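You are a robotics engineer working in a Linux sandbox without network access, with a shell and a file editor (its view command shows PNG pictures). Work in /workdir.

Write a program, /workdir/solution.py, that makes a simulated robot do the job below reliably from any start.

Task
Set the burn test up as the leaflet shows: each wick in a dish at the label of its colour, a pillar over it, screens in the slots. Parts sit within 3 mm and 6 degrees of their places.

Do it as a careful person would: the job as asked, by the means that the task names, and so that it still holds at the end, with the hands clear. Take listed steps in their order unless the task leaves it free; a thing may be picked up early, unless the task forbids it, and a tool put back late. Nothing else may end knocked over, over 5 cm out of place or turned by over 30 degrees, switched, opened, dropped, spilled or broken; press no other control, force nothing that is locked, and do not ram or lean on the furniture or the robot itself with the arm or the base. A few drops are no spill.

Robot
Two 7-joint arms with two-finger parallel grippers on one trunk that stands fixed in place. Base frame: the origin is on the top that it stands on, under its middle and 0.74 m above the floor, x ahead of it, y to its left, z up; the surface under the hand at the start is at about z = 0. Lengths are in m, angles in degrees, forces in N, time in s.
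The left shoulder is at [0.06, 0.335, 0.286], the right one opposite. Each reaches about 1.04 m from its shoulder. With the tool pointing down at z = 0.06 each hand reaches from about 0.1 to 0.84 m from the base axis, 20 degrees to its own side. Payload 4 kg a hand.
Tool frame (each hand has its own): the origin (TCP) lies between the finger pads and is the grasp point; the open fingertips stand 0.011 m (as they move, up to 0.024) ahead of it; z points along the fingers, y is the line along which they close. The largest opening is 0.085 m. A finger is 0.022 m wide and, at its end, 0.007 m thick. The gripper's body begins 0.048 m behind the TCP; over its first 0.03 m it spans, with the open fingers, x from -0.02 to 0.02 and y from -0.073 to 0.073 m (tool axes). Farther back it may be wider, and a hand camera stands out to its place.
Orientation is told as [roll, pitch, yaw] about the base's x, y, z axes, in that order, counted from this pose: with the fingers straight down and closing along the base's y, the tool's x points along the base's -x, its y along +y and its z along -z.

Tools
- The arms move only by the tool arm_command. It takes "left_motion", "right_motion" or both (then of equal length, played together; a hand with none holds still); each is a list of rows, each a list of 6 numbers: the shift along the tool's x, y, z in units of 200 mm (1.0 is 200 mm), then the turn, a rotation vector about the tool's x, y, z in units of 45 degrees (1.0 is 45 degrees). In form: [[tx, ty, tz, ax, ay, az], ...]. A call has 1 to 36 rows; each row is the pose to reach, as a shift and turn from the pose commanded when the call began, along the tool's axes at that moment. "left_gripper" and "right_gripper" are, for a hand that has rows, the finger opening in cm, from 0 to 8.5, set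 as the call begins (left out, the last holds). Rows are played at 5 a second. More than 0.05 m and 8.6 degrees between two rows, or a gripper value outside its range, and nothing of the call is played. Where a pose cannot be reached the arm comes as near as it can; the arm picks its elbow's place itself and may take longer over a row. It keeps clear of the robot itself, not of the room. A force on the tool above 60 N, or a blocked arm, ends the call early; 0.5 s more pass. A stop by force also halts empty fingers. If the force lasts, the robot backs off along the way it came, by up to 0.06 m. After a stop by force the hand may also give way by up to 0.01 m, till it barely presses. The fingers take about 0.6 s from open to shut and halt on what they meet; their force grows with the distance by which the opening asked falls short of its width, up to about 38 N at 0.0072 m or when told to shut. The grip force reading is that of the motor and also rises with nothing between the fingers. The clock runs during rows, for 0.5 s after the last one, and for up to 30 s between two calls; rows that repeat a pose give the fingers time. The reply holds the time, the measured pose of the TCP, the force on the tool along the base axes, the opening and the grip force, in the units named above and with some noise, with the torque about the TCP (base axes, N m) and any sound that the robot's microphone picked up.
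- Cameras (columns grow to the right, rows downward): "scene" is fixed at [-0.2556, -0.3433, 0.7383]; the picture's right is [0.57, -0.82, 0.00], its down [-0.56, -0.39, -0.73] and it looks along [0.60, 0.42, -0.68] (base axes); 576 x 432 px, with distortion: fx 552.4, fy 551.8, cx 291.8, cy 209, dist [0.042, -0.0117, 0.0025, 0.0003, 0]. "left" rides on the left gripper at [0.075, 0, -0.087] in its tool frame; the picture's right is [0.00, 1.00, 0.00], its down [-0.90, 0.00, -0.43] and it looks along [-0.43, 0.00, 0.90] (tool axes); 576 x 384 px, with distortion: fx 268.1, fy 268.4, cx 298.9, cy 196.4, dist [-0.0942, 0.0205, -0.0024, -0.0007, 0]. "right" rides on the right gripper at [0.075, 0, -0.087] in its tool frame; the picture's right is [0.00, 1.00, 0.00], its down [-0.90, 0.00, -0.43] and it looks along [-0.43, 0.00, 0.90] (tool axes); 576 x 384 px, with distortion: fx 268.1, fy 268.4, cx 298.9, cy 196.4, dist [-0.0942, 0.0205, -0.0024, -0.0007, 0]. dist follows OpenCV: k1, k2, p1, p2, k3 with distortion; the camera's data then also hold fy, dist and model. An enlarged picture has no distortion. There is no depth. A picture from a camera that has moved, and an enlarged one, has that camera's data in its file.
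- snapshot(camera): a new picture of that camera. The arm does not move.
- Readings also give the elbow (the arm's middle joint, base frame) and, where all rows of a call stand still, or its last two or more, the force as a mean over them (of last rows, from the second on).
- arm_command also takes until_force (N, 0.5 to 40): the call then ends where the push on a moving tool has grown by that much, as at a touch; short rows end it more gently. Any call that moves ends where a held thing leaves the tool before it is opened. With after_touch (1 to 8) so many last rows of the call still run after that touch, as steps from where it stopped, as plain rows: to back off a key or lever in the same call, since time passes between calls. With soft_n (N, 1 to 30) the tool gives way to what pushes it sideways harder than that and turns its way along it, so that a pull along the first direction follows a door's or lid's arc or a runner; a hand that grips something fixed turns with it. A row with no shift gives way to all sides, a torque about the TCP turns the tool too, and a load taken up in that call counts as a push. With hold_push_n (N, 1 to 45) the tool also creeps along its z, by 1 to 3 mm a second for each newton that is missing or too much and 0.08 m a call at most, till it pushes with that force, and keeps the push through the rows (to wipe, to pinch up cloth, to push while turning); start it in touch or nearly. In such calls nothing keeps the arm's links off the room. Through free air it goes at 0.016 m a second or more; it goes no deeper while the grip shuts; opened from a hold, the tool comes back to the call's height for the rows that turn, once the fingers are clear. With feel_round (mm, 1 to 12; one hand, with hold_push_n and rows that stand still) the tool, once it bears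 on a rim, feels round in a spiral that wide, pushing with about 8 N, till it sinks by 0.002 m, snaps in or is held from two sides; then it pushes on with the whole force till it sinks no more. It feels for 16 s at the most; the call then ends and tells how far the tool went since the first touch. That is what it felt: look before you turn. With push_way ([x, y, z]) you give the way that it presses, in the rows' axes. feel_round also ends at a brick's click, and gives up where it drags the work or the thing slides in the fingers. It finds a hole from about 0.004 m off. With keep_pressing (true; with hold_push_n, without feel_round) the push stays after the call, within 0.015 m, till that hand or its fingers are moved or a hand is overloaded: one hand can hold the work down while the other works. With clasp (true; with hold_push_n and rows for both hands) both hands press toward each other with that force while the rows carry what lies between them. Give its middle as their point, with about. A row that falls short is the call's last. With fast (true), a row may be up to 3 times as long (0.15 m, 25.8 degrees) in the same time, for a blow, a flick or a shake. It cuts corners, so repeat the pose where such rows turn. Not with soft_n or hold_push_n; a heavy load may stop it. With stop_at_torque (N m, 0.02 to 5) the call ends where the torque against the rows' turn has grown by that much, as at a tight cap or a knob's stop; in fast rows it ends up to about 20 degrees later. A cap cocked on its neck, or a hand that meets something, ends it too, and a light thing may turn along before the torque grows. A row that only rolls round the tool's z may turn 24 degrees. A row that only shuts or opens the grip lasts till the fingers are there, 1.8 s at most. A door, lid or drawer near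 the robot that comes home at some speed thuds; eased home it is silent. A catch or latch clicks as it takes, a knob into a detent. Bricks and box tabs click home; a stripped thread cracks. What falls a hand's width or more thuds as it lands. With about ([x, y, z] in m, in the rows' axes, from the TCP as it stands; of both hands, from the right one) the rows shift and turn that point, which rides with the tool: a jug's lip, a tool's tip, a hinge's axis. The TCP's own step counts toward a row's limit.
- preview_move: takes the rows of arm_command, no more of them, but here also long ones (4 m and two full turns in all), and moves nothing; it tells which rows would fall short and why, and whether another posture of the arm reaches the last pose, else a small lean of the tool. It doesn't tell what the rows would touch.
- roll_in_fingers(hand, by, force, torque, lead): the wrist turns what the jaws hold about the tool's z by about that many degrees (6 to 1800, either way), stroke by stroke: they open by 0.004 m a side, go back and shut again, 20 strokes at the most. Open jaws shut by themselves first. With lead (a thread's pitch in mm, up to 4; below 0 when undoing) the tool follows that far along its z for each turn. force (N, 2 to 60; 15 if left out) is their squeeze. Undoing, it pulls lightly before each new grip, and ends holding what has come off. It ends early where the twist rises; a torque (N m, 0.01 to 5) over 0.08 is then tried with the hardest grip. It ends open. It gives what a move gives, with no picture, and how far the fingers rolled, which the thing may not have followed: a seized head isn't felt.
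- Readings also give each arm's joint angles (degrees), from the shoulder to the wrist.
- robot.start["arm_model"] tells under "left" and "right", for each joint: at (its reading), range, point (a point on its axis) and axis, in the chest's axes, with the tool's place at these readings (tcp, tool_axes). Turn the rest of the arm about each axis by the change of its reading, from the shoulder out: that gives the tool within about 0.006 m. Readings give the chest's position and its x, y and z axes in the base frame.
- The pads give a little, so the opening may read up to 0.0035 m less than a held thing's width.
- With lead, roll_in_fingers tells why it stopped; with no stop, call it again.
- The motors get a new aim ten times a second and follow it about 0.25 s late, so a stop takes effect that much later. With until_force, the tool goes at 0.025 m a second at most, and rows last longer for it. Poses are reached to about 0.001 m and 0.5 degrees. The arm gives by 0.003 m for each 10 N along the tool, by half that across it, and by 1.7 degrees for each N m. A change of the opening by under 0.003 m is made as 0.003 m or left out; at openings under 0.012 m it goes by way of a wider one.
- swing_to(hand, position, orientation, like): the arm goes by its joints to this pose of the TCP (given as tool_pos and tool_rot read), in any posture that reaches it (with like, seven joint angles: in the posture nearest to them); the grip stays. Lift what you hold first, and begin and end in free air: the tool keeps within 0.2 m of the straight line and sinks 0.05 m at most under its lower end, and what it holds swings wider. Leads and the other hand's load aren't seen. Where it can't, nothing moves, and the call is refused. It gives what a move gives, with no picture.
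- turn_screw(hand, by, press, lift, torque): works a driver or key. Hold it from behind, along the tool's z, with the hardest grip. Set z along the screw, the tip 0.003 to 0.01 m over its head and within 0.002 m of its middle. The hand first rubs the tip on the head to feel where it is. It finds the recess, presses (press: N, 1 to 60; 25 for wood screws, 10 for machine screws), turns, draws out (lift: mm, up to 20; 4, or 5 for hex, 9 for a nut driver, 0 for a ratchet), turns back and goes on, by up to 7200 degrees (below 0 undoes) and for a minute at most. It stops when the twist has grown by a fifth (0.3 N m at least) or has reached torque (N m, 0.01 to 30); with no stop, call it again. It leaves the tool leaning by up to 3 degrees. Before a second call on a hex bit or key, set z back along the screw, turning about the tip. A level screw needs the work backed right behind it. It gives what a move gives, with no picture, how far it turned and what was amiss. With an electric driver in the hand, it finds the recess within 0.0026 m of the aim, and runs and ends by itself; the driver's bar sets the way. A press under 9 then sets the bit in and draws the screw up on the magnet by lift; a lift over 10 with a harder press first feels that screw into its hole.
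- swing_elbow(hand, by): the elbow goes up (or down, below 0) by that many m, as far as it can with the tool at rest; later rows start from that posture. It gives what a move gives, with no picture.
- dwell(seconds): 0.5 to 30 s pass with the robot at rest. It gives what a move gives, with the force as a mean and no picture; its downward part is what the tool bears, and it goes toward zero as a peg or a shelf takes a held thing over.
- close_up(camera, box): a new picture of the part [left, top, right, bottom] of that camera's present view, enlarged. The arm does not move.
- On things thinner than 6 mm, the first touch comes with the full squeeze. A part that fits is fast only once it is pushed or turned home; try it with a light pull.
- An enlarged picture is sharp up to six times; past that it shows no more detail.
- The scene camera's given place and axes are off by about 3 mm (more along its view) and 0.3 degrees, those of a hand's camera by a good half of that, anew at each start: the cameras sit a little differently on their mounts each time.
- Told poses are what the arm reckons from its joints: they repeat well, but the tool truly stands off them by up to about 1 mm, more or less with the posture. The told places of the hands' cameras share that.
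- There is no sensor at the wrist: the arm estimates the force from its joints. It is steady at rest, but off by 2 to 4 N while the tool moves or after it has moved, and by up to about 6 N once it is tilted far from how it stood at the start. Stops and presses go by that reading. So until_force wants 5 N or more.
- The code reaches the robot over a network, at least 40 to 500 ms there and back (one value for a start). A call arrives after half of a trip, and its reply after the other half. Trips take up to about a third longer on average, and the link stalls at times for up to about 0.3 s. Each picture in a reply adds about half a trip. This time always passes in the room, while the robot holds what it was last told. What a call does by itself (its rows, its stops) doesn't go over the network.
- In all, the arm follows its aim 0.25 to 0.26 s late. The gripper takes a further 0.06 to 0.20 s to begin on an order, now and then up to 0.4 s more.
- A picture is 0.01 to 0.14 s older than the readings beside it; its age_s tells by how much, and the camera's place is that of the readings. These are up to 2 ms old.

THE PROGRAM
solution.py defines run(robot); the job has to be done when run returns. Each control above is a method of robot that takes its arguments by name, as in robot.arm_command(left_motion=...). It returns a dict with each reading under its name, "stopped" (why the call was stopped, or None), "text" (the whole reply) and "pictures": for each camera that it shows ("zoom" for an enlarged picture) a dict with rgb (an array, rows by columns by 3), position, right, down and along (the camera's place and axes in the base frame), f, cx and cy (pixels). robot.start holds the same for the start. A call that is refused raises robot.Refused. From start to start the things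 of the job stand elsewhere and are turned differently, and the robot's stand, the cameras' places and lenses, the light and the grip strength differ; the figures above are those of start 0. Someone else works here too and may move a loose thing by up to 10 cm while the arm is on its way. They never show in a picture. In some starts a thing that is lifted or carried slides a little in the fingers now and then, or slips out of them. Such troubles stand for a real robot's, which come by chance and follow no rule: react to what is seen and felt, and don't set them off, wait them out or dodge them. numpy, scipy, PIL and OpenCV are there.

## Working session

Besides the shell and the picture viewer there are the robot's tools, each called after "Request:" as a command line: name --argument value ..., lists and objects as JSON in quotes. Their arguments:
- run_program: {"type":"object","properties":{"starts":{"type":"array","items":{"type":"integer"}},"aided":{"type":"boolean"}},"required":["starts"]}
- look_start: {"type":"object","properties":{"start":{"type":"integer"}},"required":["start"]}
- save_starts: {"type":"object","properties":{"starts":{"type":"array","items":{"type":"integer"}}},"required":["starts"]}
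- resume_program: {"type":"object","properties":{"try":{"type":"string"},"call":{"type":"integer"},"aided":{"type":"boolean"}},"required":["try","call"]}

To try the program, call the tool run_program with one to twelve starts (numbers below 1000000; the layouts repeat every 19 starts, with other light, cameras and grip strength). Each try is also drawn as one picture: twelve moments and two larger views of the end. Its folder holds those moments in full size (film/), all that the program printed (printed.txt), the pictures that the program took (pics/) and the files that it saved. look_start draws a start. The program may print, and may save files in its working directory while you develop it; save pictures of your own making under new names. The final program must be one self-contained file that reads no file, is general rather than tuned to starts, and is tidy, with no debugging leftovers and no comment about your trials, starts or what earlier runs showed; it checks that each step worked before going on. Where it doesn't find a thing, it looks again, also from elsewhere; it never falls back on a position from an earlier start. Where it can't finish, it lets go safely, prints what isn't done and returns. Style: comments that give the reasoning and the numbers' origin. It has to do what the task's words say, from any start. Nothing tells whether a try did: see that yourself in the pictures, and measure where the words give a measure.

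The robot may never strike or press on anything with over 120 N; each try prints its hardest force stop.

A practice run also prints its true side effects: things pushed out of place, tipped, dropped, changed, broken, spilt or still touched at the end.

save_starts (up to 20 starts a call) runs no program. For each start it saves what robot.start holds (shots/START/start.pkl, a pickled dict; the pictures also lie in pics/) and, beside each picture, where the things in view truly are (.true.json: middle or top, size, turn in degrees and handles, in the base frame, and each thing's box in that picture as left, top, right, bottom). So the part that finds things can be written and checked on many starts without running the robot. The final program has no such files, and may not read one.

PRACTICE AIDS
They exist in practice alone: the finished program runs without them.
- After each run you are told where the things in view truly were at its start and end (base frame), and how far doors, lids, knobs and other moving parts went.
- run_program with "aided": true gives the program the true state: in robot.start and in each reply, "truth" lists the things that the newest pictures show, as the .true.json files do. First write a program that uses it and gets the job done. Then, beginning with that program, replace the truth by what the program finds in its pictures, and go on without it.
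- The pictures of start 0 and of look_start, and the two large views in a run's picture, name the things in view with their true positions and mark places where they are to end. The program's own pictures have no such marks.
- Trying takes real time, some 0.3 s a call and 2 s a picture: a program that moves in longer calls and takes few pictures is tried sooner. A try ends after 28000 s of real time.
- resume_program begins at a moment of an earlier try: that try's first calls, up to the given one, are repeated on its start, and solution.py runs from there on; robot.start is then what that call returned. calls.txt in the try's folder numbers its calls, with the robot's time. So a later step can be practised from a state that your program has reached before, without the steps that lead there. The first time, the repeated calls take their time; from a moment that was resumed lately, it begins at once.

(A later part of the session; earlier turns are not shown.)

```bash
cd /workdir; cat dev/dbg.py dev/tv.py dev/tplan.py; cat runs/013_start5/log.txt | cut -c1-220
```

```text
# ======================= development logging (not part of the solution) =======================
import pickle, time, traceback, builtins
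np.set_printoptions(suppress=True, linewidth=200, precision=1)
_LOG=[]; _SHOTS=[]; _ST={'clock':0,'truth':None,'job':None,'tag':''}
def _log(*a): _LOG.append('%6.1f '%_ST['clock']+' '.join(str(x) for x in a))
def _flush():
    open('log.txt','w').write('\n'.join(_LOG)+'\n'); pickle.dump(_SHOTS,open('looks.pkl','wb'))
def _mm(v): return (np.asarray(v)*1000).round(1)
class _Robot:
    def __init__(s,r): s.r=r; s.start=r.start; s.Refused=r.Refused; s.n=0
    def __getattr__(s,k):
        f=getattr(s.r,k)
        def g(**kw):
            s.n+=1
            try: rep=f(**kw)
            except s.r.Refused as e: _log('REFUSED',k,e); raise
            _ST['clock']=rep.get('clock',_ST['clock']); _ST['rep']=rep
            if 'truth' in rep and rep.get('pictures'): _ST['truth']=rep['truth']
            if k=='close_up': _ST['pic']=rep['pictures']['zoom']
            if rep.get('stopped') and 'as much as was asked' not in rep['stopped']: _log('  STOPPED',rep['stopped'][:200])
            t=rep.get('text','')
            for w in ('thud','sound','click','crack'):
                if w in t and k!='close_up': i=t.index(w); _log('  TEXT',t[max(0,i-60):i+80].replace('\n',' ')); break
            return rep
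        return g
def _true(part):
    key={'dish':'drip dish','wick':part.colour+' test wick','pillar':'pillar','screen':'draught'}[part.kind]
    c=[t for t in _ST['truth'] or [] if key in t['name']]
    if not c: return ''
    t=min(c,key=lambda t:gap_between(np.array(t['centre']),part.middle))
    return 'err %s tilt %.1f/%s'%(_mm(part.middle-t['centre']),tilt_of(part.pose),t['tilt'])+(' yaw %.1f/%s'%(np.degrees(np.arctan2(part.pose[1,0],part.pose[0,0])),t['yaw']) if part.kind=='screen' else '')
def _wrap(cls,name,after=None,before=None):
    f=getattr(cls,name)
    def g(self,*a,**k):
        if before: before(self,*a,**k)
        r=f(self,*a,**k)
        if after: after(r,self,*a,**k)
        return r
    setattr(cls,name,g)
def _fol(r,arm,goals,**k):
    rep=_ST['rep']; e=_mm(arm.tool[:3,3]-goals[-1][:3,3])
    if _ST['tag']!='sweep': _log('   mv#%d'%arm.robot.n,arm.hand[0],_mm(arm.tool[:3,3]),'e',e,'%.1fdeg'%turn_between(arm.tool,goals[-1]),'F',np.array(rep[arm.hand+'_contact_force']),'gap %.1f'%(arm.gap*1000),'q',arm.joints.round().astype(int),'TOUCH' if r and 'asked' in r else r or '')
_wrap(Arm,'follow',_fol)
_wrap(Arm,'swing',lambda r,arm,pose,like:_log('   swing#%d'%arm.robot.n,arm.hand[0],_mm(pose[:3,3]),'dq %.0f'%np.abs(arm.joints-like).max()))
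def _look(v,arm,*a):
    p=dict(_ST['pic']); p['png']=cv2.imencode('.jpg',p.pop('rgb'),[cv2.IMWRITE_JPEG_QUALITY,96])[1]; v.id=len(_SHOTS)
    _SHOTS.append(dict(pic=p,hand=arm.hand,tool=v.tool,gap=arm.gap,mount=arm.mount.copy(),truth=_ST['truth'],tag=_ST['tag'],fits=[]))
_wrap(Arm,'look',_look)
_refit=refit
def refit(part,views,spread,*a,**k):
    r=_refit(part,views,spread,*a,**k)
    if _ST['tag'] not in('sweep','find'):
        _log('  fit v%d'%views[0].id,part.name,'%.2f'%r[1],'moved',_mm(r[0].middle-part.middle),'%.1fdeg'%turn_between(r[0].pose,part.pose),_true(r[0]))
        for v in views: _SHOTS[v.id]['fits'].append((part.kind,part.colour,part.pose.copy(),r[0].pose.copy(),spread,a))
    return r
_find_parts=find_parts
def find_parts(kind,views):
    _ST['tag']='find'; r=_find_parts(kind,views); _ST['tag']=''; return r
_fit=fit
def fit(outline,pose,views,*a,**k):
    r=_fit(outline,pose,views,*a,**k)
    if _ST['job'] and outline is _ST['job'].outline:
        _log('  slab v%d %.2f n%d'%(views[0].id,score_of(r[1]),len(r[1].points)),_mm(r[0][:3,3]-pose[:3,3]),'%.2fdeg'%turn_between(r[0],pose))
        for v in views: _SHOTS[v.id]['slab']=r[0]
    return r
def _tag(t): return lambda *a,**k:_ST.update(tag=t)
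_wrap(Job,'sweep',_tag(''),_tag('sweep'))
def _surv(r,job):
    _ST['job']=job; _log('SURVEY',[(p.name,_mm(p.middle).round().tolist(),round(tilt_of(p.pose))) for p in job.loose]); _flush()
    pickle.dump(dict(slabs=job.slabs,mounts={a.hand:a.mount for a in job.arms},loose=[(p.kind,p.pose,p.colour) for p in job.loose]),open('state%d.pkl'%job.surveys,'wb'))
_wrap(Job,'survey',_surv)
def _tr(job,plan,seat): _ST['tag']=plan.part.name; _log('PLAN',plan.part.name,plan.arm.hand,'lean',plan.lean,'tilt %.0f cost %.1f'%(tilt_of(plan.source),plan.cost),_mm(plan.part.middle),'->',_mm(plan.goal.middle),'' if seat else 'STATION'); _flush()
_wrap(Job,'transfer',None,_tr)
_wrap(Job,'lower',lambda r,*a,**k:_log('  lower -> %.1f'%(r*1000)))
_wrap(Job,'check',None,lambda job:(_log('CHECK'),_ST.update(tag='check')))
def print(*a): _log('PRINT',*a); builtins.print('%.0f'%_ST['clock'],*[str(x)[:150] for x in a])
_run=run
def run(robot):
    try: _run(_Robot(robot))
    except BaseException: _log(traceback.format_exc()); raise
    finally: _flush()
# offline helpers on top of src
import glob,time,sys
exec(open('/workdir/dev/meas.py').read())
for f in sorted(glob.glob('/workdir/src/[a-g]_*.py')): exec(compile(open(f).read(),f,'exec'))
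def toolpose(v): return pose_of(v['pos'],Rotation.from_euler('xyz',v['rot'],degrees=True).as_matrix()@TOOL_DOWN)
def mkviews(d,mounts=None):
    mounts=mounts or {h:np.eye(4) for h in HANDS}; out=[]
    for v in d['views']:
        w=View(v['pic'],v['hand'],toolpose(v),v['gap'],mounts[v['hand']]); w.tag=v['tag']; w.rgb=v['pic']['rgb']; w.truth=v.get('truth'); w.gap=v['gap']; out.append(w)
    return out,mounts
def trueslab(T):
    t=[t for t in T if 'slab' in t['name']][0]; return pose_of([*t['centre'][:2],0],about('z',t['yaw']))
def yaw(P): return np.degrees(np.arctan2(P[1,0],P[0,0]))
def draw(view,outline,pose,im=None,k=1,hidden_by=()):
    im=cv2.resize(view.rgb,None,fx=k,fy=k,interpolation=cv2.INTER_CUBIC) if im is None else im
    e=find_edges(outline,pose,view,0,hidden_by)
    if len(e.points):
        for p,s in zip(view.project(e.points)[0],e.support()): cv2.circle(im,tuple(np.rint(((p+0.5)*k-0.5)*8).astype(int)),8,(0,255,255) if s>0.5 else (255,0,255),-1,cv2.LINE_AA,3)
    return im
LAB=('red','green','blue')
def calib(s):
    d=survey(s); V,M=mkviews(d); S=trueslab(d['truth']); P={}
    for h in HANDS: P[h]=calibrate([v for v in V if v.hand==h and v.tag in('cal','wide')],slab_outline(LAB),S)
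    return d,V,M,P
KIND={'drip dish':'dish','wick':'wick','pillar':'pillar','draught':'screen'}
def trueparts(T):
    out=[]
    for t in T:
        for k,kind in KIND.items():
            if k in t['name']:
                R=about('z',t['yaw']) if kind=='screen' else np.eye(3)
                p=Part(kind,pose_of(np.array(t['centre'])-UP*HEIGHT[kind]/2,R),t['name'].split()[0] if kind=='wick' else ''); p.t=t; out.append(p)
    return out
def crop(view,outline,pose,size=400,pad=1.25,hidden_by=()):
    s=outline(place(inverse(pose),view.camera[:3,3])); uv=view.project(place(pose,s[:,:3]))[0]
    c=(uv.min(0)+uv.max(0))/2; r=max((uv.max(0)-uv.min(0)).max()/2*pad,20); k=size/2/r
    A=np.array([[k,0,size/2-k*c[0]],[0,k,size/2-k*c[1]]]); im=cv2.warpAffine(view.rgb,A,(size,size),flags=cv2.INTER_CUBIC)
    e=find_edges(outline,pose,view,0,hidden_by)
    if len(e.points):
        for p,s in zip(view.project(e.points)[0],e.support()): cv2.circle(im,tuple(np.rint((A[:,:2]@p+A[:,2])*8).astype(int)),9,(0,255,255) if s>0.5 else (255,0,255),-1,cv2.LINE_AA,3)
    return im
def looks(run):
    L=pickle.load(open(f'/workdir/runs/{run}/looks.pkl','rb')); out=[]
    for i,s in enumerate(L):
        p=s['pic']; p['rgb']=cv2.imdecode(p.pop('png'),1); v=View(p,s['hand'],s['tool'],s['gap'],s['mount']); v.rgb=p['rgb']; v.s=s; v.id=i; v.gap=s['gap']; out.append(v)
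    return out
def show(v,k=1,which=3):
    im=cv2.resize(v.rgb,None,fx=k,fy=k,interpolation=cv2.INTER_CUBIC)
    for f in v.s['fits']: draw(v,outline_of(Part(f[0],f[which],f[1])),f[which],im,k)
    if 'slab' in v.s: draw(v,slab_outline(LAB),v.s['slab'],im,k)
    return lab(im,'%d'%v.id)
exec(open('dev/tv.py').read())
class FR: pass
def setup(s):
    r=FR(); r.start=pickle.load(open(f'shots/{s}/start.pkl','rb')); A={h:Arm(r,h) for h in HANDS}
    for h,p in (('left',(0.33,0.52,0.36)),('right',(0.36,-0.30,0.36))):
        a=A[h]; a.tool=pose_of(p,about('z',180)@TOOL_DOWN); a.joints=a.posture(a.tool)
    d=survey(s); V,M=mkviews(d); st=pickle.load(open(f'/tmp/state{s}.pkl','rb')); S=st['slab']; parts=[Part(*p) for p in st['parts']]
    R=Room([v for v in V if v.tag=='wide'],S); R.furnish(S,parts)
    return A,R,S,parts
def seats(S,kind):
    if kind=='screen': return [Part(kind,S@pose_of((x,SLOT_Y,SEATED[kind]),about('z',90))) for x in SLOT_X]
    return [Part(kind,S@pose_of((x,RECESS_Y,SEATED[kind])),c if kind=='wick' else '') for x,c in zip(RECESS_X,LAB)]
if __name__=='__main__':
  for s in eval(sys.argv[1]):
    A,R,S,parts=setup(s); placed=[]; o=[]; t=time.time()
    def spaces(part): return [Space(R,A[h],A[g],[p for p in parts+placed if p is not part]) for h,g in (HANDS,HANDS[::-1])]
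    for kind in HALF:
        free=seats(S,kind)
        while free:
            mine=[p for p in parts if p.kind==kind]
            pl=best_plan(spaces,[p for p in mine if lies(p.pose)],free) or best_plan(spaces,mine,free)
            if pl is None:
                pl=roundabout_plan(spaces,mine[0],free)
                if pl: parts.remove(pl.part); parts.append(pl.goal); o.append('STAGE %s %d c%.1f %s'%(pl.arm.hand,pl.lean,pl.cost,np.r_[pl.goal.middle,pl.goal.pose[:3,2]].round(2))); continue
            if pl is None: o.append('NONE %s %s'%(kind,[(p.middle.round(2).tolist(),round(tilt_of(p.pose))) for p in parts if p.kind==kind])); placed+=free; parts[:]=[p for p in parts if p.kind!=kind]; break
            parts.remove(pl.part); free.remove(pl.goal); placed.append(pl.goal)
            h=place(pl.carry[0]@inverse(pl.grasp),HULLS[kind])[:,2].min()
            if lies(pl.source): o.append(str(pl.arm.posture(pl.source@pl.grasp).round())+str(pl.arm.posture(pl.target@pl.grasp).round()))
            if lies(pl.source) or pl.cost>2: o.append('%s%s%s %d c%.1f h%d'%(kind[0],'L' if lies(pl.source) else '',pl.arm.hand[0].upper().replace('L','<').replace('R','>'),pl.lean,pl.cost,round(h*1000)))
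    print(s,' | '.join(o),'%.0fs'%(time.time()-t),flush=True)
   8.4    swing#2 l [440. 480. 320.] dq 2
  36.0    swing#17 r [ 440. -160.  320.] dq 1
  59.3    mv#31 l [329.7 519.9 360. ] e [-0.3 -0.1  0. ] 0.1deg F [-0.9 -0.4 -2.1] gap 85.1 q [-6  2 31 95 -1 83 37] 
  67.9    swing#32 l [312.9 170.1 160. ] dq 2
  73.7    swing#34 l [312.9 170.1 160. ] dq 1
  79.5    swing#36 l [312.9 170.1 160. ] dq 1
  84.2    swing#38 l [330. 520. 360.] dq 11
  86.8    mv#39 r [ 359.6 -300.1  360. ] e [-0.4 -0.1  0. ] 0.2deg F [-0.3 -0.4  0.7] gap 85.1 q [26 -2 20 99  1 83 -6] 
  89.8    swing#40 r [312.9 170.1 160. ] dq 2
  95.7    swing#42 r [312.9 170.1 160. ] dq 1
 100.9    swing#44 r [312.9 170.1 160. ] dq 0
 100.9 SURVEY [('dish', [449.0, 300.0, 19.0], 0), ('dish', [367.0, 302.0, 19.0], 0), ('dish', [224.0, 339.0, 18.0], 0), ('blue wick', [463.0, 386.0, 43.0], 0), ('red wick', [237.0, 417.0, 43.0], 0), ('green wick', [400.0
 100.9 PLAN dish right lean -10 tilt 0 cost 0.4 [449.3 300.5  18.6] -> [408.7 180.8  25. ] 
 128.7    swing#46 r [444.1 291.6 160. ] dq 1
 130.2    mv#47 r [444.  291.6  90.6] e [-0.1  0.   0.5] 0.3deg F [ 1.7 -0.9  0.6] gap 85.1 q [58 63 -1 43  1 65  2] 
 131.9    mv#48 r [444.  291.5  90.6] e [-0.1 -0.1  0.5] 0.3deg F [ 1.7 -0.4  0.9] gap 85.1 q [58 63 -1 43  1 65  2] 
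 131.9   fit v18 dish 0.84 moved [-1.   0.9 -0. ] 0.1deg err [-0.8  0.3 -0.4] tilt 0.1/0
 134.3    mv#50 r [443.4 291.8  90.3] e [ 0.2 -0.8  0.2] 0.3deg F [ 2.3 -0.3  0.5] gap 68.0 q [58 63 -1 43  1 65  2] 
 137.3    mv#51 r [447.6 299.9  41. ] e [ 0.2 -0.1  0.1] 0.3deg F [1.2 1.4 0.4] gap 68.0 q [58 68 -1 41  1 61  2] 
 140.0    mv#52 r [447.4 300.2  41.2] e [-0.   0.2  0.3] 0.3deg F [1.  1.4 0.6] gap 53.6 q [58 68 -1 41  1 61  2] 
 143.5    mv#53 r [408.2 178.9  77.3] e [ 0.4 -0.6  0. ] 0.2deg F [0.7 1.  0.5] gap 53.6 q [55 48 -1 79  1 44 -2] 
 143.5   fit v19 dish 0.82 moved [-0.1  0.1  0. ] 0.3deg err [-1.3  0.8 -0.2] tilt 0.5/0
 143.5   slab v19 0.86 n136 [-0.2  0.1  0.1] 0.01deg
 145.3    mv#55 r [406.6 179.9  61.6] e [-0.3 -0.4  0.1] 0.3deg F [0.  0.2 1.8] gap 53.6 q [55 49 -1 80  1 41 -2] 
 145.3   fit v20 dish 0.82 moved [-0.  0. -0.] 0.0deg err [-0.8  0.3 -0.1] tilt 0.2/0
 145.3   slab v20 0.87 n142 [-0.3  0.2  0. ] 0.02deg
 147.0    mv#57 r [406.6 179.9  61.6] e [-0.3 -0.4  0.1] 0.3deg F [0.  0.2 1.5] gap 53.6 q [55 49 -1 80  1 41 -2] 
 150.2    mv#58 r [407.3 180.5  46.9] e [0.4 0.2 1.6] 0.3deg F [-0.2 -0.8  4.2] gap 53.6 q [55 50 -1 80  1 39 -2] 
 150.2   lower -> -0.6
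 152.6    mv#59 r [407.4 180.4  46.9] e [0.5 0.1 1.6] 0.3deg F [0.8 0.1 0.7] gap 68.0 q [55 50 -1 80  1 39 -2] 
 154.4    mv#60 r [401.9 173.1  94.9] e [0.  0.2 0.4] 0.2deg F [ 2.2 -0.5 -1.1] gap 68.0 q [55 45 -1 81  1 44 -2] 
 156.5    mv#61 r [402.1 173.2  94.5] e [0.2 0.3 0. ] 0.2deg F [ 2.  -0.6 -1.2] gap 85.1 q [55 45 -1 81  1 44 -2] 
 156.5   slab v21 0.83 n194 [-0.3  0.5  0. ] 0.02deg
 156.5   fit v21 dish 0.79 moved [ 0.2 -0.1 -0.8] 0.5deg err [-1.1  1.2 -0.8] tilt 0.5/0
 156.5 PLAN dish right lean -10 tilt 0 cost 0.3 [367.2 302.1  18.6] -> [310.1 164.1  25. ] 
 158.8    mv#63 r [401.3 172.3 159.9] e [-0.6 -0.6 -0.1] 0.3deg F [ 2.4 -1.5  0.8] gap 84.8 q [55 40 -1 77  1 53 -2] 
 161.1    swing#64 r [362.1 293.2 160. ] dq 2
 162.6    mv#65 r [361.6 292.9  90.5] e [-0.5 -0.3  0.4] 0.1deg F [ 0.1 -0.9  1. ] gap 85.1 q [64 56 -2 57  3 57 -6] 
 164.3    mv#66 r [361.7 292.8  90. ] e [-0.4 -0.4 -0.1] 0.1deg F [-0.4 -1.   1.3] gap 84.8 q [64 56 -2 57  3 56 -6] 
 164.3   fit v22 dish 0.84 moved [-1.   0.8 -0.1] 0.1deg err [-0.8  0.9 -0.5] tilt 0.1/0
 166.6    mv#68 r [361.  293.4  89.9] e [-0.1 -0.7 -0.1] 0.2deg F [-0.6 -1.2  1.6] gap 68.0 q [64 56 -2 57  3 57 -6] 
 169.6    mv#69 r [365.1 301.   40.8] e [-0.3 -0.6  0. ] 0.1deg F [-0.4 -0.6  0.8] gap 68.0 q [64 61 -2 56  3 53 -6] 
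 172.3    mv#70 r [365.4 301.3  41.5] e [-0.  -0.3  0.7] 0.2deg F [-0.2 -0.7  3.5] gap 54.0 q [64 61 -2 56  3 53 -6] 
 175.7    mv#71 r [308.9 162.5  77.3] e [-0.7 -0.1  0. ] 0.2deg F [-0.4 -0.3 -1.1] gap 54.0 q [59 41 -5 94  4 35  4] 
 175.7   fit v23 dish 0.76 moved [-0.3 -0.1 -0.5] 0.1deg err [-1.1  0.4 -0. ] tilt 0.0/0
 175.7   slab v23 0.89 n173 [-0.4  0.2 -0. ] 0.02deg
 177.6    mv#73 r [308.7 163.1  61.9] e [0.2 0.1 0.2] 0.1deg F [1.7 0.4 1.7] gap 54.0 q [59 43 -5 94  4 33  4] 
 177.6   fit v24 dish 0.77 moved [-0.  -0.  -0.1] 0.1deg err [-0.9 -0.1 -0.9] tilt 0.1/0
 177.6   slab v24 0.88 n175 [-0.2  0.1 -0. ] 0.03deg
 179.3    mv#75 r [308.6 163.2  61.9] e [-0.1  0.2  0.1] 0.2deg F [1.6 0.3 1.6] gap 54.0 q [59 43 -5 94  4 33  4] 
 182.5    mv#76 r [308.7 163.5  47.6] e [-0.   0.5  1.9] 0.2deg F [ 1.5 -0.1  3.6] gap 54.0 q [60 44 -5 95  4 31  4] 
 182.5   lower -> -0.2
 184.4    mv#77 r [308.2 162.8  46.3] e [-0.5 -0.2  0.6] 0.2deg F [ 1.6 -1.1 -0.1] gap 68.4 q [60 44 -5 95  4 31  4] 
 186.2    mv#78 r [306.2 154.2  95.6] e [ 0.6 -0.3  0.7] 0.2deg F [ 1.6 -0.2 -0.7] gap 68.4 q [59 38 -5 95  4 37  4] 
 188.3    mv#79 r [306.1 154.5  95.3] e [ 0.5 -0.   0.4] 0.2deg F [ 1.5 -0.2 -0.6] gap 85.1 q [59 39 -5 95  4 37  4] 
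 188.3   slab v25 0.87 n263 [-0.4  0.3 -0.1] 0.00deg
 188.3   fit v25 dish 0.80 moved [-0.1  0.3 -0.9] 0.6deg err [-1.1  0.5 -1. ] tilt 0.6/0
 188.3 PLAN dish right lean -10 tilt 0 cost 0.4 [223.7 338.9  18.5] -> [211.5 147.4  25. ] 
 190.6    mv#81 r [305.4 154.5 160.5] e [-0.2 -0.   0.5] 0.1deg F [ 1.4 -1.1  0.7] gap 85.1 q [58 33 -6 91  3 46  4] 
 193.2    swing#82 r [221.  328.9 160. ] dq 2
 194.7    mv#83 r [220.9 328.6  89.7] e [-0.1 -0.3 -0.4] 0.3deg F [0.1 0.1 0.5] gap 85.1 q [76 54 -2 62  2 54 -3] 
 196.4    mv#84 r [220.8 328.5  89.8] e [-0.2 -0.4 -0.3] 0.3deg F [0.1 0.1 0.7] gap 85.1 q [76 54 -2 62  2 54 -3] 
 196.4   fit v26 dish 0.79 moved [-1.1  0.6  0. ] 0.1deg err [-1.4  0.4 -0.4] tilt 0.1/0
 198.8    mv#86 r [220.  329.7  89.8] e [ 0.1  0.  -0.3] 0.2deg F [1.4 0.6 1.4] gap 68.4 q [76 54 -2 61  2 54 -2] 
 201.9    mv#87 r [222.4 337.7  40.5] e [ 0.2 -0.2 -0.4] 0.2deg F [ 1.4 -0.8  2.4] gap 68.4 q [76 59 -2 61  2 50 -2] 
 204.4    mv#88 r [222.3 337.7  41. ] e [ 0.1 -0.2  0.1] 0.2deg F [ 1.4 -0.8  2.6] gap 53.6 q [76 59 -2 61  2 50 -2] 
 208.7    mv#89 r [212.6 145.8  77.5] e [ 0.4 -0.2  0.2] 0.2deg F [0.7 1.6 1.6] gap 53.6 q [ 55  39 -19 101   8  34  39] 
 208.7   fit v27 dish 0.83 moved [ 0.   0.  -0.4] 0.1deg err [-0.4  0.2 -0.3] tilt 0.2/0
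 208.7   slab v27 0.88 n129 [-0.3  0.2  0.1] 0.01deg
 210.5    mv#91 r [210.9 147.   61.1] e [-0.5  0.3 -0.3] 0.4deg F [0.9 1.4 0.8] gap 53.6 q [ 56  41 -18 102   9  32  39] 
 210.5   fit v28 dish 0.84 moved [ 0.1 -0.  -0.1] 0.1deg err [-0.8  0.6 -0. ] tilt 0.3/0
 210.5   slab v28 0.88 n128 [-0.3  0.4  0.1] 0.02deg
 212.3    mv#93 r [211.2 146.9  61.5] e [-0.2 -0.1  0. ] 0.4deg F [1.  1.4 0.6] gap 53.6 q [ 56  41 -18 102   9  32  39] 
 215.5    mv#94 r [211.4 147.   47.1] e [-0.   0.   1.6] 0.3deg F [ 0.1 -0.6  3.2] gap 53.6 q [ 56  42 -18 102   9  29  38] 
 215.5   lower -> -0.4
 217.6    mv#95 r [211.4 147.2  45.3] e [-0.   0.2 -0.2] 0.3deg F [0.5 0.  0.8] gap 68.0 q [ 56  43 -18 103   9  29  38] 
 219.4    mv#96 r [215.5 138.7  95.1] e [ 0.3 -0.1  0.5] 0.4deg F [ 0.5 -1.1  1.1] gap 68.0 q [ 54  37 -20 102   8  36  40] 
 221.3    mv#97 r [215.4 138.8  94.9] e [ 0.2 -0.   0.3] 0.3deg F [ 0.3 -1.   1.1] gap 84.8 q [ 54  37 -20 102   8  36  40] 
 221.3   slab v29 0.86 n223 [-0.4 -0.1  0. ] 0.01deg
 221.3   fit v29 dish 0.77 moved [-0.1  0.3 -1. ] 0.5deg err [-0.7  0.3 -1. ] tilt 0.5/0
 221.3 PLAN red wick left lean 20 tilt 0 cost 0.8 [237.2 416.9  42.8] -> [408.7 180.8  53. ] 
 223.8    mv#99 r [215.  138.3 160.5] e [-0.2 -0.5  0.5] 0.1deg F [-0.5  0.6  1.3] gap 84.8 q [ 52  31 -23  98   6  46  41] 
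 227.3    swing#100 r [ 360. -300.  360.] dq 7
 230.3    swing#101 l [255.9 427.7 160. ] dq 0
 231.4    mv#102 l [255.6 427.2 125.8] e [-0.3 -0.5 -0.3] 0.3deg F [-1.6 -0.6 -0.8] gap 85.1 q [-28  21   0 125  -1  54  -1] 
 233.2    mv#103 l [255.6 427.2 126.2] e [-0.3 -0.5  0.1] 0.2deg F [-1.3 -0.6 -0.4] gap 85.1 q [-28  21   0 126  -1  54  -1] 
 233.2   fit v30 red wick 0.91 moved [-0.1 -0.2 -0.3] 0.6deg err [ 0.1 -0.3 -0.5] tilt 0.6/0
 235.4    mv#105 l [256.6 428.4 125.1] e [ 0.1  0.3 -0.5] 0.1deg F [-1.6  0.3 -2.5] gap 18.0 q [-28  22   0 125  -1  54  -1] 
 238.7    mv#106 l [241.1 419.3  78.6] e [-0.2  0.1 -0.2] 0.1deg F [-0.9  0.6 -0.4] gap 18.0 q [-28  27   0 131  -1  43  -1] 
 240.8    mv#107 l [241.1 419.4  78.5] e [-0.2  0.2 -0.3] 0.1deg F [-0.9  0.5 -0.3] gap 2.3 q [-28  27   0 131  -1  43  -1] 
 246.0    mv#108 l [412.9 178.9 129.9] e [-0.  -0.3 -0.4] 0.3deg F [-0.5  0.3  0.5] gap 2.3 q [ 13  38 -15  93   8  70 -10] 
 246.0   fit v31 red wick 0.90 moved [-0.5  0.6  0.3] 0.2deg err [-0.5 -0.1 -0.8] tilt 0.2/1
 246.0   slab v31 0.80 n179 [-0.2  0.2 -0.1] 0.04deg
 247.8    mv#110 l [413.2 179.3 109.3] e [-0.1  0.2 -0.5] 0.3deg F [-1.1  1.3 -0.8] gap 2.3 q [ 13  40 -15  94   8  67 -10] 
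 247.8   fit v32 red wick 0.88 moved [ 0.  0. -0.] 0.0deg err [-0.1  0.2 -0.4] tilt 0.2/1
 247.8   slab v32 0.75 n161 [-0.2  0.3 -0. ] 0.04deg
 249.5    mv#112 l [413.4 179.2 109.8] e [ 0.1  0.1 -0.1] 0.2deg F [-0.9  1.4 -0.8] gap 2.3 q [ 13  40 -15  94   8  67 -10] 
 253.7    mv#113 l [413.  179.4  88.3] e [-0.3  0.3  1.3] 0.3deg F [-0.2  0.7  3.7] gap 2.3 q [ 13  42 -14  95   9  65 -11] 
 253.7   lower -> -0.6
 255.7    mv#114 l [413.1 179.1  87.1] e [-0.2  0.   0.1] 0.3deg F [-0.1  0.4  0.1] gap 18.0 q [ 13  42 -14  95   9  64 -11] 
 257.4    mv#115 l [429.8 173.2 134.3] e [0.4 0.2 0.3] 0.3deg F [-2.4  1.1 -1.8] gap 18.0 q [ 12  40 -16  89   8  73 -11] 
 259.6    mv#116 l [429.5 173.3 133.5] e [ 0.1  0.3 -0.5] 0.3deg F [-2.8  0.5 -2.2] gap 85.1 q [ 12  40 -16  89   8  73 -11] 
 259.6   slab v33 0.78 n297 [-0.3  0.   0.1] 0.01deg
 259.6   fit v33 red wick 0.86 moved [-0.8  0.4  0.1] 2.9deg err [-2.4  0.2  0.2] tilt 2.9/0
 259.6 PLAN green wick left lean 0 tilt 0 cost 0.5 [400.1 409.8  43. ] -> [310.1 164.1  53. ] 
 261.6    mv#118 l [429.3 173.5 160.1] e [-0.1  0.5  0.1] 0.2deg F [-2.  -0.4 -1.4] gap 85.1 q [ 12  37 -17  88   8  77 -10] 
 264.2    swing#119 l [400.1 409.8 160. ] dq 0
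 265.4    mv#120 l [399.6 409.9 126.5] e [-0.5  0.1 -0.5] 0.3deg F [-0.3  0.  -0.1] gap 85.1 q [-13  21   0 120   0  40  -1] 
 267.2    mv#121 l [399.6 410.  127. ] e [-0.5  0.2 -0. ] 0.2deg F [-0.2 -0.6  0.1] gap 85.1 q [-13  21   0 120   0  40  -1] 
 267.2   fit v34 green wick 0.94 moved [ 0.2 -0.3 -0.2] 0.8deg err [ 0.3 -0.4 -0.2] tilt 0.8/0
 269.4    mv#123 l [401.2 410.  126.8] e [-0.2  0.2 -0. ] 0.3deg F [ 1.2  0.9 -1.9] gap 18.0 q [-13  21   0 119   0  40  -1] 
 272.6    mv#124 l [400.8 409.5  76.4] e [ 0.1 -0.2 -0.4] 0.3deg F [-0.6  0.2 -2.4] gap 18.0 q [-13  28   0 122  -1  30  -1] 
 274.7    mv#125 l [400.7 409.5  76.5] e [-0.  -0.2 -0.3] 0.3deg F [-0.6  0.2 -2.1] gap 2.3 q [-13  28   0 122  -1  30  -1] 
 278.7    mv#126 l [310.3 164.2 128.1] e [0.2 0.1 0.1] 0.3deg F [ 0.3  1.2 -0.4] gap 2.3 q [ 19  17 -17 127   8  37  -6] 
 278.7   fit v35 green wick 0.84 moved [-0.4  0.2 -0.2] 0.1deg err [-0.3  0.2 -0.8] tilt 0.6/0
 278.7   slab v35 0.83 n191 [-0.1  0.4  0.1] 0.03deg
 280.5    mv#128 l [310.  164.5 107.5] e [-0.3  0.4 -0.3] 0.3deg F [-1.6  0.4 -1. ] gap 2.3 q [ 21  20 -16 130  10  32  -9] 
 280.5   fit v36 green wick 0.83 moved [ 0. -0. -0.] 0.1deg err [ 0.1 -0.6 -0.3] tilt 0.3/1
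 280.5   slab v36 0.82 n175 [-0.2  0.1 -0.1] 0.03deg
 282.4    mv#130 l [309.9 164.5 107.5] e [-0.3  0.7 -0.2] 0.3deg F [-1.8  0.4 -0.8] gap 2.3 q [ 21  20 -16 130  10  32  -9] 
 286.5    mv#131 l [310.8 163.8  86.1] e [ 0.6 -0.   1.2] 0.3deg F [-0.9  2.5  2.2] gap 2.3 q [ 22  23 -14 131  12  27 -11] 
 286.5   lower -> -0.6
 288.4    mv#132 l [310.5 163.8  84.8] e [ 0.3 -0.  -0.1] 0.1deg F [0.2 0.5 0.1] gap 18.0 q [ 22  23 -14 131  12  27 -11] 
 290.1    mv#133 l [310.1 163.9 135.2] e [ 0.1 -0.1  0.3] 0.2deg F [-0.7 -0.7 -0.9] gap 18.0 q [ 19  16 -18 127   8  38  -6] 
 292.4    mv#134 l [310.2 163.9 134.7] e [ 0.2 -0.1 -0.2] 0.1deg F [-0.9 -0.4 -0.8] gap 85.1 q [ 19  16 -18 127   8  38  -6] 
 292.4   slab v37 0.84 n282 [ 0.   0.1 -0. ] 0.01deg
 292.4   fit v37 green wick 0.88 moved [ 0.6 -0.4 -0.7] 0.5deg err [-0.3 -0.2 -0.7] tilt 0.5/0
 292.4 PLAN blue wick left lean 10 tilt 0 cost 0.6 [463.3 385.8  43. ] -> [211.5 147.4  53. ] 
 294.4    mv#136 l [309.7 164.5 159.9] e [-0.3  0.5 -0.1] 0.2deg F [-0.7  0.9  0.5] gap 85.1 q [ 17  12 -18 125   6  43  -4] 
 296.9    swing#137 l [473.8 388.7 160. ] dq 1
 298.0    mv#138 l [473.7 388.8 127.7] e [-0.1  0.1 -0.1] 0.2deg F [-1.8 -0.3 -2.7] gap 85.1 q [-8 34  1 97 -2 60 -5] 
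 299.7    mv#139 l [473.7 389.  127.9] e [-0.1  0.3  0.1] 0.1deg F [-1.8 -0.4 -2.7] gap 85.1 q [-8 34  1 97 -2 60 -5] 
 299.7   fit v38 blue wick 0.96 moved [ 0.2 -0.7 -0.2] 0.7deg err [ 0.4 -0.8 -0.2] tilt 0.7/0
 302.0    mv#141 l [474.9 388.1 127.7] e [-0.1 -0.2  0.3] 0.2deg F [-0.7  0.6 -1.4] gap 18.0 q [-9 34  1 96 -2 61 -4] 
 305.1    mv#142 l [465.4 386.   78.2] e [-0.6  0.1 -0.1] 0.2deg F [-1.8  2.1 -0.7] gap 18.0 q [ -8  38   1 101  -2  52  -4] 
 307.1    mv#143 l [465.5 386.   78.5] e [-0.5  0.1  0.2] 0.2deg F [-2.   2.2 -0.8] gap 2.3 q [ -8  38   1 101  -2  52  -4] 
 313.4    mv#144 l [213.7 146.2 174.3] e [ 0.7  0.5 -0.3] 0.3deg F [-0.6  1.3 -1.8] gap 2.3 q [ 28  11 -25 124   5  56  -6] 
 313.4   fit v39 blue wick 0.91 moved [-0.4  0.8 -0.5] 0.1deg err [ 0.3 -0.1 -0.9] tilt 0.2/1
 313.4   slab v39 0.84 n193 [ 0.2  0.  -0.1] 0.04deg
 315.4    mv#146 l [213.2 144.5 109.8] e [-0.2 -1.1 -0.1] 0.1deg F [-1.5 -0.7 -0.9] gap 2.3 q [ 32  20 -23 130  11  42 -12] 
 315.4   fit v40 blue wick 0.80 moved [ 0.1 -0.   0.1] 0.1deg err [-0.2 -0.7 -1. ] tilt 0.3/1
 315.4   slab v40 0.83 n145 [ 0.   0.1 -0. ] 0.00deg
 317.3    mv#148 l [213.1 144.8 110.2] e [-0.  -0.9  0.3] 0.3deg F [-1.1  0.1 -0.8] gap 2.3 q [ 32  20 -23 130  10  42 -12] 
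 321.4    mv#149 l [212.6 146.   89.8] e [-0.5  0.3  3.1] 0.3deg F [-1.   1.3  0.9] gap 2.3 q [ 33  24 -21 132  13  37 -14] TOUCH
 321.4   lower -> 0.9
 323.6    mv#150 l [213.5 145.4  89.8] e [ 0.9 -0.6  0. ] 0.0deg F [-0.9  2.   0.7] gap 18.0 q [ 33  24 -21 132  13  37 -14] 
 325.4    mv#151 l [219.7 138.7 139.6] e [ 1.3 -0.6  0.6] 0.3deg F [-0.2  1.2 -1.3] gap 18.0 q [ 30  17 -24 126   8  48  -9] 
 327.8    mv#152 l [219.6 138.9 139.5] e [ 1.2 -0.4  0.5] 0.3deg F [-0.2  1.2 -1.4] gap 85.1 q [ 30  17 -24 126   8  48  -9] 
 327.8   slab v41 0.83 n184 [0.1 0.  0.1] 0.02deg
 327.8   fit v41 blue wick 0.90 moved [ 0.5 -0.6 -1. ] 1.5deg err [ 0.1 -0.1 -1. ] tilt 1.5/0
 327.8 PLAN pillar left lean 0 tilt 0 cost 0.1 [ 239.1 -126.6   35. ] -> [408.7 180.8  48. ] 
 330.2    mv#154 l [218.2 138.5 160.9] e [-0.2 -0.8  0.9] 0.4deg F [-0.4  1.6 -0.3] gap 85.1 q [ 29  14 -25 125   6  53  -8] 
 333.0    swing#155 l [ 239.1 -126.6  160. ] dq 2
 334.3    mv#156 l [ 239.5 -126.9  107.7] e [ 0.4 -0.3  0. ] 0.3deg F [-0.3 -0.2 -1.2] gap 85.1 q [67 37 -2 94  1 50  5] 
 336.0    mv#157 l [ 239.1 -126.6  107.7] e [0. 0. 0.] 0.3deg F [-1.   0.2 -2.2] gap 85.1 q [67 37 -2 94  1 50  5] 
 336.0   fit v42 pillar 0.89 moved [ 0.4  0.2 -0.2] 0.3deg err [-0.5  0.6 -0.2] tilt 0.3/0
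 338.2    mv#159 l [ 239.1 -126.6  107.7] e [-0.6  0.2  0.2] 0.3deg F [-1.   0.3 -2.3] gap 52.4 q [67 37 -2 94  1 50  5] 
 341.4    mv#160 l [ 239.3 -127.    57.4] e [-0.2 -0.5 -0.1] 0.3deg F [-0.7  0.2 -1.3] gap 52.4 q [67 42 -2 96  2 42  5] 
 347.9    mv#161 l [ 239.3 -126.9   57.3] e [-0.2 -0.4 -0.2] 0.3deg F [-0.7  0.3 -1.2] gap 37.6 q [67 42 -2 96  2 42  5] 
 354.4    mv#162 l [408.9 181.2 154. ] e [0.2 0.4 0.3] 0.2deg F [ 0.2 -0.3 -3.2] gap 37.6 q [ 34  21  14 112  -7  47   5] 
 354.4   fit v43 pillar 0.90 moved [-0.5 -0.  -0.3] 0.0deg err [-0.7 -0.2 -0.2] tilt 0.4/0
 354.4   slab v43 0.83 n136 [-0.1  0.2  0.1] 0.08deg
 356.2    mv#164 l [409.2 180.6 140.9] e [-0.1  0.2 -0.1] 0.2deg F [-1.5  1.  -1.7] gap 37.6 q [ 33  22  14 114  -8  45   6] 
 356.2   fit v44 pillar 0.90 moved [-0.  0. -0.] 0.0deg err [ 0.2 -0.3 -1. ] tilt 0.1/0
 356.2   slab v44 0.79 n120 [0.3 0.4 0. ] 0.11deg
 358.0    mv#166 l [409.1 180.6 141.2] e [-0.7  0.1  0.2] 0.2deg F [-1.4  0.7 -1.5] gap 37.6 q [ 33  22  14 114  -8  45   6] 
 366.2    mv#167 l [409.5 180.7  70.3] e [-0.3  0.2  1.6] 0.2deg F [-2.5 -0.4  3.4] gap 37.6 q [ 32  31  13 118 -12  32  10] 
 366.2   lower -> -0.7
 368.1    mv#168 l [409.7 180.7  69.2] e [-0.1  0.2  0.5] 0.2deg F [-1.7 -0.8  1.1] gap 52.0 q [ 32  31  13 118 -13  32  10] 
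 369.9    mv#169 l [410.  180.4 119. ] e [ 0.3 -0.2  0.3] 0.2deg F [ 0.   1.3 -2.5] gap 52.0 q [ 34  25  15 115 -10  41   7] 
 372.0    mv#170 l [410.  180.4 118.6] e [ 0.3 -0.2 -0.1] 0.2deg F [-0.2  0.9 -2.3] gap 85.1 q [ 34  25  15 115 -10  41   7] 
 372.0   slab v45 0.81 n277 [0.1 0.  0.1] 0.01deg
 372.0   fit v45 pillar 0.83 moved [ 1.2 -0.5 -0.5] 0.8deg err [ 0.  -0.7 -0.5] tilt 0.8/0
 372.0 PLAN pillar left lean 10 tilt 0 cost 0.5 [ 298.3 -170.2   35. ] -> [310.1 164.1  48. ] 
 372.0 PRINT Trouble: the left arm finds no free way
 379.3    swing#173 l [440. 480. 320.] dq 2
 401.1    swing#188 r [ 440. -160.  320.] dq 3
 418.2 SURVEY [('pillar', [275.0, -229.0, 35.0], 0), ('pillar', [299.0, -170.0, 35.0], 0), ('screen', [364.0, -168.0, 56.0], 2), ('screen', [429.0, -167.0, 56.0], 2)]
 418.2 PLAN pillar left lean 10 tilt 0 cost 0.6 [ 298.6 -170.3   35. ] -> [310.1 164.1  48. ] 
 418.2 PRINT Trouble: the left arm finds no free way
 427.8    swing#203 l [440. 480. 320.] dq 0
 450.3    swing#218 r [ 440. -160.  320.] dq 2
 469.5 SURVEY [('pillar', [274.0, -229.0, 35.0], 0), ('pillar', [298.0, -170.0, 35.0], 0), ('screen', [364.0, -168.0, 56.0], 2), ('screen', [429.0, -167.0, 56.0], 2)]
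 469.5 PLAN pillar left lean 10 tilt 0 cost 0.6 [ 298.4 -170.3   35. ] -> [310.1 164.1  48. ] 
 469.5 PRINT Trouble: the left arm finds no free way
 479.4    swing#233 l [440. 480. 320.] dq 0
 499.7    swing#248 r [ 440. -160.  320.] dq 0
 516.1 SURVEY [('pillar', [274.0, -229.0, 35.0], 0), ('pillar', [298.0, -170.0, 35.0], 0), ('screen', [364.0, -168.0, 56.0], 2), ('screen', [428.0, -167.0, 56.0], 1)]
 516.1 PLAN pillar left lean 10 tilt 0 cost 0.6 [ 298.5 -170.1   35. ] -> [310.1 164.1  48. ] 
 516.1 PRINT Trouble: the left arm finds no free way
 524.3    mv#262 l [329.7 519.7 359.7] e [-0.3 -0.3 -0.3] 0.1deg F [-1.1 -0.1 -1.8] gap 85.1 q [-5  2 32 95 -1 83 37] 
 525.4    mv#263 r [ 359.7 -299.7  360.3] e [-0.3  0.3  0.3] 0.2deg F [ 0.7  0.4 -0.3] gap 84.8 q [27 -2 20 99  1 83 -7] 
 525.4 PRINT Not done: pillar, pillar, screen, screen
```

```bash
cd /workdir; grep -v "mv#\|swing#" runs/013_start0/log.txt | cut -c1-160 | sed -n '1,400p' | awk 'NR<=2 || /PLAN|lower|PRINT|STOPP|TEXT/ || /pillar|screen/' | cut -c1-150 | head -150
```

```text
 119.7   fit v18 pillar 0.75 moved [ 0.4  0.3 -0.5] 0.1deg err [ 1.  -0.4  0.1] tilt 88.6/90
 119.7   fit v18 pillar 0.63 moved [-0.3  0.4 -0.5] 0.2deg err [ 0.3 -0.3  0.2] tilt 91.2/90
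 119.7 PLAN dish left lean 0 tilt 0 cost 0.2 [458.6 315.9  18.7] -> [427.6 157.4  25. ] 
 144.5   lower -> 7.6
 149.8 PLAN dish left lean 10 tilt 0 cost 0.5 [358.3 323.5  18.3] -> [327.7 162.4  25. ] 
 174.3   lower -> 0.1
 180.1 PLAN dish left lean 40 tilt 20 cost 1.7 [231.1 321.8  17.3] -> [227.8 167.5  25. ] 
 204.0   lower -> 0.1
 209.3 PLAN blue wick left lean 100 tilt 94 cost 0.6 [378.2 495.5   6.5] -> [279.8  15.8   5.6] STATION
 247.4   lower -> -1.1
 253.2 PLAN blue wick left lean 60 tilt 97 cost 3.2 [280.1  15.7   5.9] -> [227.8 167.5  53. ] 
 287.6   lower -> -0.4
 293.4 PLAN red wick left lean 10 tilt 0 cost 0.5 [258.5 495.   34. ] -> [427.6 157.4  53. ] 
 324.5   lower -> -0.8
 330.1 PLAN green wick left lean 10 tilt 0 cost 0.6 [283.2 426.4  42.2] -> [327.7 162.4  53. ] 
 355.2   lower -> -0.5
 360.9 PLAN pillar left lean -60 tilt 89 cost 4.6 [ 180.  -195.4   19.1] -> [427.6 157.4  48. ] 
 370.1   fit v45 pillar 0.85 moved [-1.   0.3 -0.7] 0.4deg err [-0.1 -0.1 -0.6] tilt 89.0/90
 387.5   fit v46 pillar 0.80 moved [-0.1  0.3 -0.5] 0.7deg err [ 0.6  0.3 -0.2] tilt 0.6/179
 389.0   fit v47 pillar 0.83 moved [-0.1 -0.  -0. ] 0.1deg err [-0.1  0.1 -0.2] tilt 0.2/180
 398.7   lower -> 2.7
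 404.0   fit v48 pillar 0.75 moved [ 0.3 -0.6  2.1] 1.0deg err [-0.6 -0.3 -0.9] tilt 1.0/180
 404.0 PLAN pillar left lean 0 tilt 0 cost 0.4 [ 167.3 -122.6   26. ] -> [327.7 162.4  48. ] 
 416.6   fit v49 pillar 0.91 moved [ 0.1  0.9 -0.3] 0.3deg err [ 0.4  0.3 -0.3] tilt 0.3/0
 429.7   fit v50 pillar 0.89 moved [-0.3 -0.5  0.2] 0.1deg err [ 0.   0.4 -0.4] tilt 0.4/0
 431.1   fit v51 pillar 0.90 moved [-0.  -0.1  0. ] 0.1deg err [-0.2  0.9 -1. ] tilt 0.3/0
 440.5   lower -> -0.4
 445.9   fit v52 pillar 0.83 moved [ 1.4  0.2 -0.7] 0.6deg err [ 0.   0.8 -0.7] tilt 0.6/0
 445.9 PLAN pillar left lean 10 tilt 0 cost 0.7 [ 318.6 -145.2   35. ] -> [227.8 167.5  48. ] 
 445.9 PRINT Trouble: the left arm finds no free way
 487.2 SURVEY [('pillar', [319.0, -145.0, 35.0], 0), ('screen', [450.0, -145.0, 56.0], 2), ('screen', [384.0, -145.0, 56.0], 2)]
 487.2 PLAN pillar right lean 0 tilt 0 cost 0.5 [ 318.8 -145.2   35. ] -> [227.8 167.5  48. ] 
 500.1   fit v65 pillar 0.80 moved [-0.7  0.2 -0.4] 0.3deg err [ 0.2 -0.  -0.4] tilt 0.3/0
 512.5   fit v66 pillar 0.88 moved [-0.3 -0.8 -0.5] 0.7deg err [-0.1 -0.6 -0.5] tilt 0.7/0
 514.7   fit v67 pillar 0.92 moved [0. 0. 0.] 0.0deg err [-0.1 -0.  -0.2] tilt 0.1/0
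 524.1   lower -> -0.6
 529.6   fit v68 pillar 0.74 moved [ 0.1 -0.3 -1. ] 0.7deg err [-0.3 -0.3 -0.9] tilt 0.7/0
 529.6 PLAN screen right lean 0 tilt 2 cost 0.4 [ 449.6 -145.    56. ] -> [278.  168.9  56.5] 
 538.4   fit v69 screen 0.75 moved [-0.7  0.  -0.7] 0.5deg err [-0.1  0.1 -1.7] tilt 1.5/2 yaw -90.0/-90.0
 552.0   fit v70 screen 0.76 moved [-0.1 -0.7  0.7] 0.8deg err [ 0.2 -0.9 -0.7] tilt 0.3/0 yaw -92.4/-93.0
 554.1   fit v71 screen 0.83 moved [-0.  -0.1 -0. ] 0.1deg err [-0.1 -0.5 -1. ] tilt 0.2/1 yaw -92.9/-93.0
 558.1   lower -> 12.3
 559.1   fit v72 screen 0.83 moved [-0.  -0.7 -0. ] 0.6deg err [ 0.4 -1.2 -0.7] tilt 0.4/1 yaw -92.9/-93.0
 560.6   fit v73 screen 0.82 moved [ 0.  -0.1 -0. ] 0.0deg err [ 0.5 -1.6 -1.2] tilt 0.2/1 yaw -92.9/-93.0
 564.4   lower -> 13.2
 565.4   fit v74 screen 0.84 moved [-0.  -0.6  0.3] 0.6deg err [-0.  -2.4 -0.7] tilt 0.3/1 yaw -92.9/-93.0
 566.8   fit v75 screen 0.82 moved [ 0. -0. -0.] 0.0deg err [ 0.1 -1.9 -0.8] tilt 0.4/1 yaw -92.9/-93.0
 570.6   lower -> 13.2
 571.6   fit v76 screen 0.81 moved [-0.  -0.1 -0.3] 0.0deg err [-0.1 -1.9 -1.1] tilt 0.3/2 yaw -92.8/-93.0
 573.1   fit v77 screen 0.83 moved [ 0. -0. -0.] 0.0deg err [-0.  -2.2 -1.5] tilt 0.3/2 yaw -92.8/-93.0
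 577.0   lower -> 12.5
 577.9   fit v78 screen 0.82 moved [-0.  -0.6  0.2] 0.6deg err [ 1.  -2.9 -0.9] tilt 0.8/2 yaw -92.8/-93.0
 579.4   fit v79 screen 0.82 moved [ 0. -0. -0.] 0.0deg err [ 0.5 -2.4 -1. ] tilt 0.2/2 yaw -92.8/-93.0
 583.4   lower -> 12.7
 610.0   lower -> 1.9
 615.5 PRINT Trouble: the screen does not go in
 659.3 SURVEY [('screen', [384.0, -145.0, 56.0], 1), ('screen', [448.0, -141.0, 56.0], 3)]
 659.3 PLAN screen right lean 0 tilt 1 cost 0.4 [ 384.  -145.    55.7] -> [278.  168.9  56.5] 
 667.9   fit v92 screen 0.73 moved [-0.3 -0.2 -0.5] 0.4deg err [-0.4 -0.2 -1.8] tilt 1.6/2 yaw -90.0/-90.0
 680.2   fit v93 screen 0.72 moved [ 0.  -0.6  0.2] 0.5deg err [-0.1 -0.  -1.3] tilt 0.3/0 yaw -93.1/-93.0
 682.1   fit v94 screen 0.79 moved [ 0.  -0.1 -0. ] 0.1deg err [-0.4 -0.7 -1.6] tilt 0.2/0 yaw -92.6/-92.0
 685.9   lower -> 13.1
 686.9   fit v95 screen 0.85 moved [-0.1 -2.1  2.9] 2.9deg err [ 0.2 -2.9  2. ] tilt 2.5/1 yaw -93.1/-93.0
 688.3   fit v96 screen 0.79 moved [-0. -0. -0.] 0.1deg err [ 0.5 -3.   1.7] tilt 0.5/4 yaw -93.0/-93.0
 691.5   lower -> 18.8
 692.5   fit v97 screen 0.79 moved [ 0.  -0.3 -0.3] 0.2deg err [-0.3 -2.4  1.1] tilt 0.2/3 yaw -93.1/-93.0
 693.9   fit v98 screen 0.80 moved [ 0.  0. -0.] 0.1deg err [-0.2 -2.4  0.5] tilt 0.6/4 yaw -93.0/-93.0
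 697.2   lower -> 18.1
 698.2   fit v99 screen 0.80 moved [ 0.   0.1 -0.2] 0.1deg err [ 0.3 -2.7  0.8] tilt 0.5/4 yaw -92.6/-92.0
 699.6   fit v100 screen 0.80 moved [-0. -0. -0.] 0.0deg err [ 0.4 -2.5  1.3] tilt 0.4/4 yaw -92.6/-92.0
 703.1   lower -> 17.9
 704.0   fit v101 screen 0.79 moved [ 0.  -0.1 -0.2] 0.1deg err [-0.2 -3.2  0.3] tilt 0.6/4 yaw -92.7/-93.0
 705.5   fit v102 screen 0.83 moved [ 0. -0. -0.] 0.0deg err [-0.  -2.8  0.8] tilt 0.6/4 yaw -92.7/-93.0
 709.0   lower -> 18.1
 734.0   lower -> 4.4
 739.9 PRINT Trouble: the screen does not go in
 779.9 SURVEY [('screen', [383.0, -139.0, 56.0], 3), ('screen', [448.0, -141.0, 56.0], 4)]
 779.9 PLAN screen right lean 0 tilt 4 cost 0.4 [ 448.1 -140.7   56.1] -> [278.  168.9  56.5] 
 789.5   fit v115 screen 0.78 moved [-0.4 -0.3 -0.5] 0.2deg err [-0.2 -0.1 -0.5] tilt 3.4/4 yaw -90.0/-90.0
 803.1   fit v116 screen 0.65 moved [-0.6 -0.2  0.3] 0.8deg err [ 0.9 -0.1 -0.2] tilt 0.6/0 yaw -92.2/-93.0
 805.0   fit v117 screen 0.71 moved [-0.1 -0.1 -0. ] 0.1deg err [0.3 0.1 0. ] tilt 0.2/0 yaw -92.6/-93.0
 810.5   lower -> -0.7
 816.4   fit v118 screen 0.66 moved [ 0.  -0.  -1.1] 0.7deg err [ 0.8 -0.5 -1.4] tilt 0.3/0 yaw -93.5/-93.0
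 816.4 PLAN screen right lean 0 tilt 3 cost 0.5 [ 383.1 -139.3   56.1] -> [377.8 163.9  56.5] 
 823.3   fit v119 screen 0.73 moved [-1.2 -0.1 -0.6] 0.5deg err [-0.1 -0.4 -0.5] tilt 3.2/4 yaw -90.3/-90.0
 834.4   fit v120 screen 0.73 moved [ 0.1 -0.6  0.1] 0.7deg err [ 0.6 -0.8 -1.3] tilt 0.6/0 yaw -92.7/-93.0
 836.2   fit v121 screen 0.84 moved [ 0.  -0.1  0. ] 0.1deg err [ 0.5 -0.1 -1.1] tilt 0.2/0 yaw -92.7/-93.0
 840.3   lower -> 14.0
 841.3   fit v122 screen 0.86 moved [-0.1 -1.6  2.2] 2.4deg err [ 0.3 -2.2  1.3] tilt 2.3/0 yaw -92.7/-93.0
 842.7   fit v123 screen 0.82 moved [ 0. -0. -0.] 0.0deg err [-0.1 -2.6  1.2] tilt 0.2/3 yaw -93.0/-93.0
 846.5   lower -> 14.2
 847.5   fit v124 screen 0.79 moved [-0.  -0.6  1.1] 1.0deg err [ 0.1 -2.9  1.7] tilt 0.7/3 yaw -93.0/-93.0
 848.9   fit v125 screen 0.82 moved [-0.  0.  0.] 0.0deg err [ 0.5 -3.2  2. ] tilt 0.1/4 yaw -93.0/-93.0
 852.7   lower -> 14.5
 853.7   fit v126 screen 0.80 moved [-0.  -0.4  1. ] 0.7deg err [-0.1 -2.6  2.9] tilt 0.6/4 yaw -92.5/-93.0
 856.0   fit v127 screen 0.82 moved [0. 0. 0.] 0.0deg err [-0.4 -3.3  3.2] tilt 0.4/4 yaw -92.5/-93.0
 859.3   lower -> 18.9
 860.3   fit v128 screen 0.83 moved [ 0.   0.4 -0.2] 0.5deg err [ 0.2 -2.3  2.3] tilt 0.3/3 yaw -92.6/-93.0
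 861.7   fit v129 screen 0.85 moved [ 0. -0. -0.] 0.0deg err [ 0.  -2.1  2.5] tilt 0.5/3 yaw -92.6/-93.0
 865.0   lower -> 19.2
 888.8   lower -> 5.8
 894.3 PRINT Trouble: the screen does not go in
 897.1 PRINT Not done: screen
```

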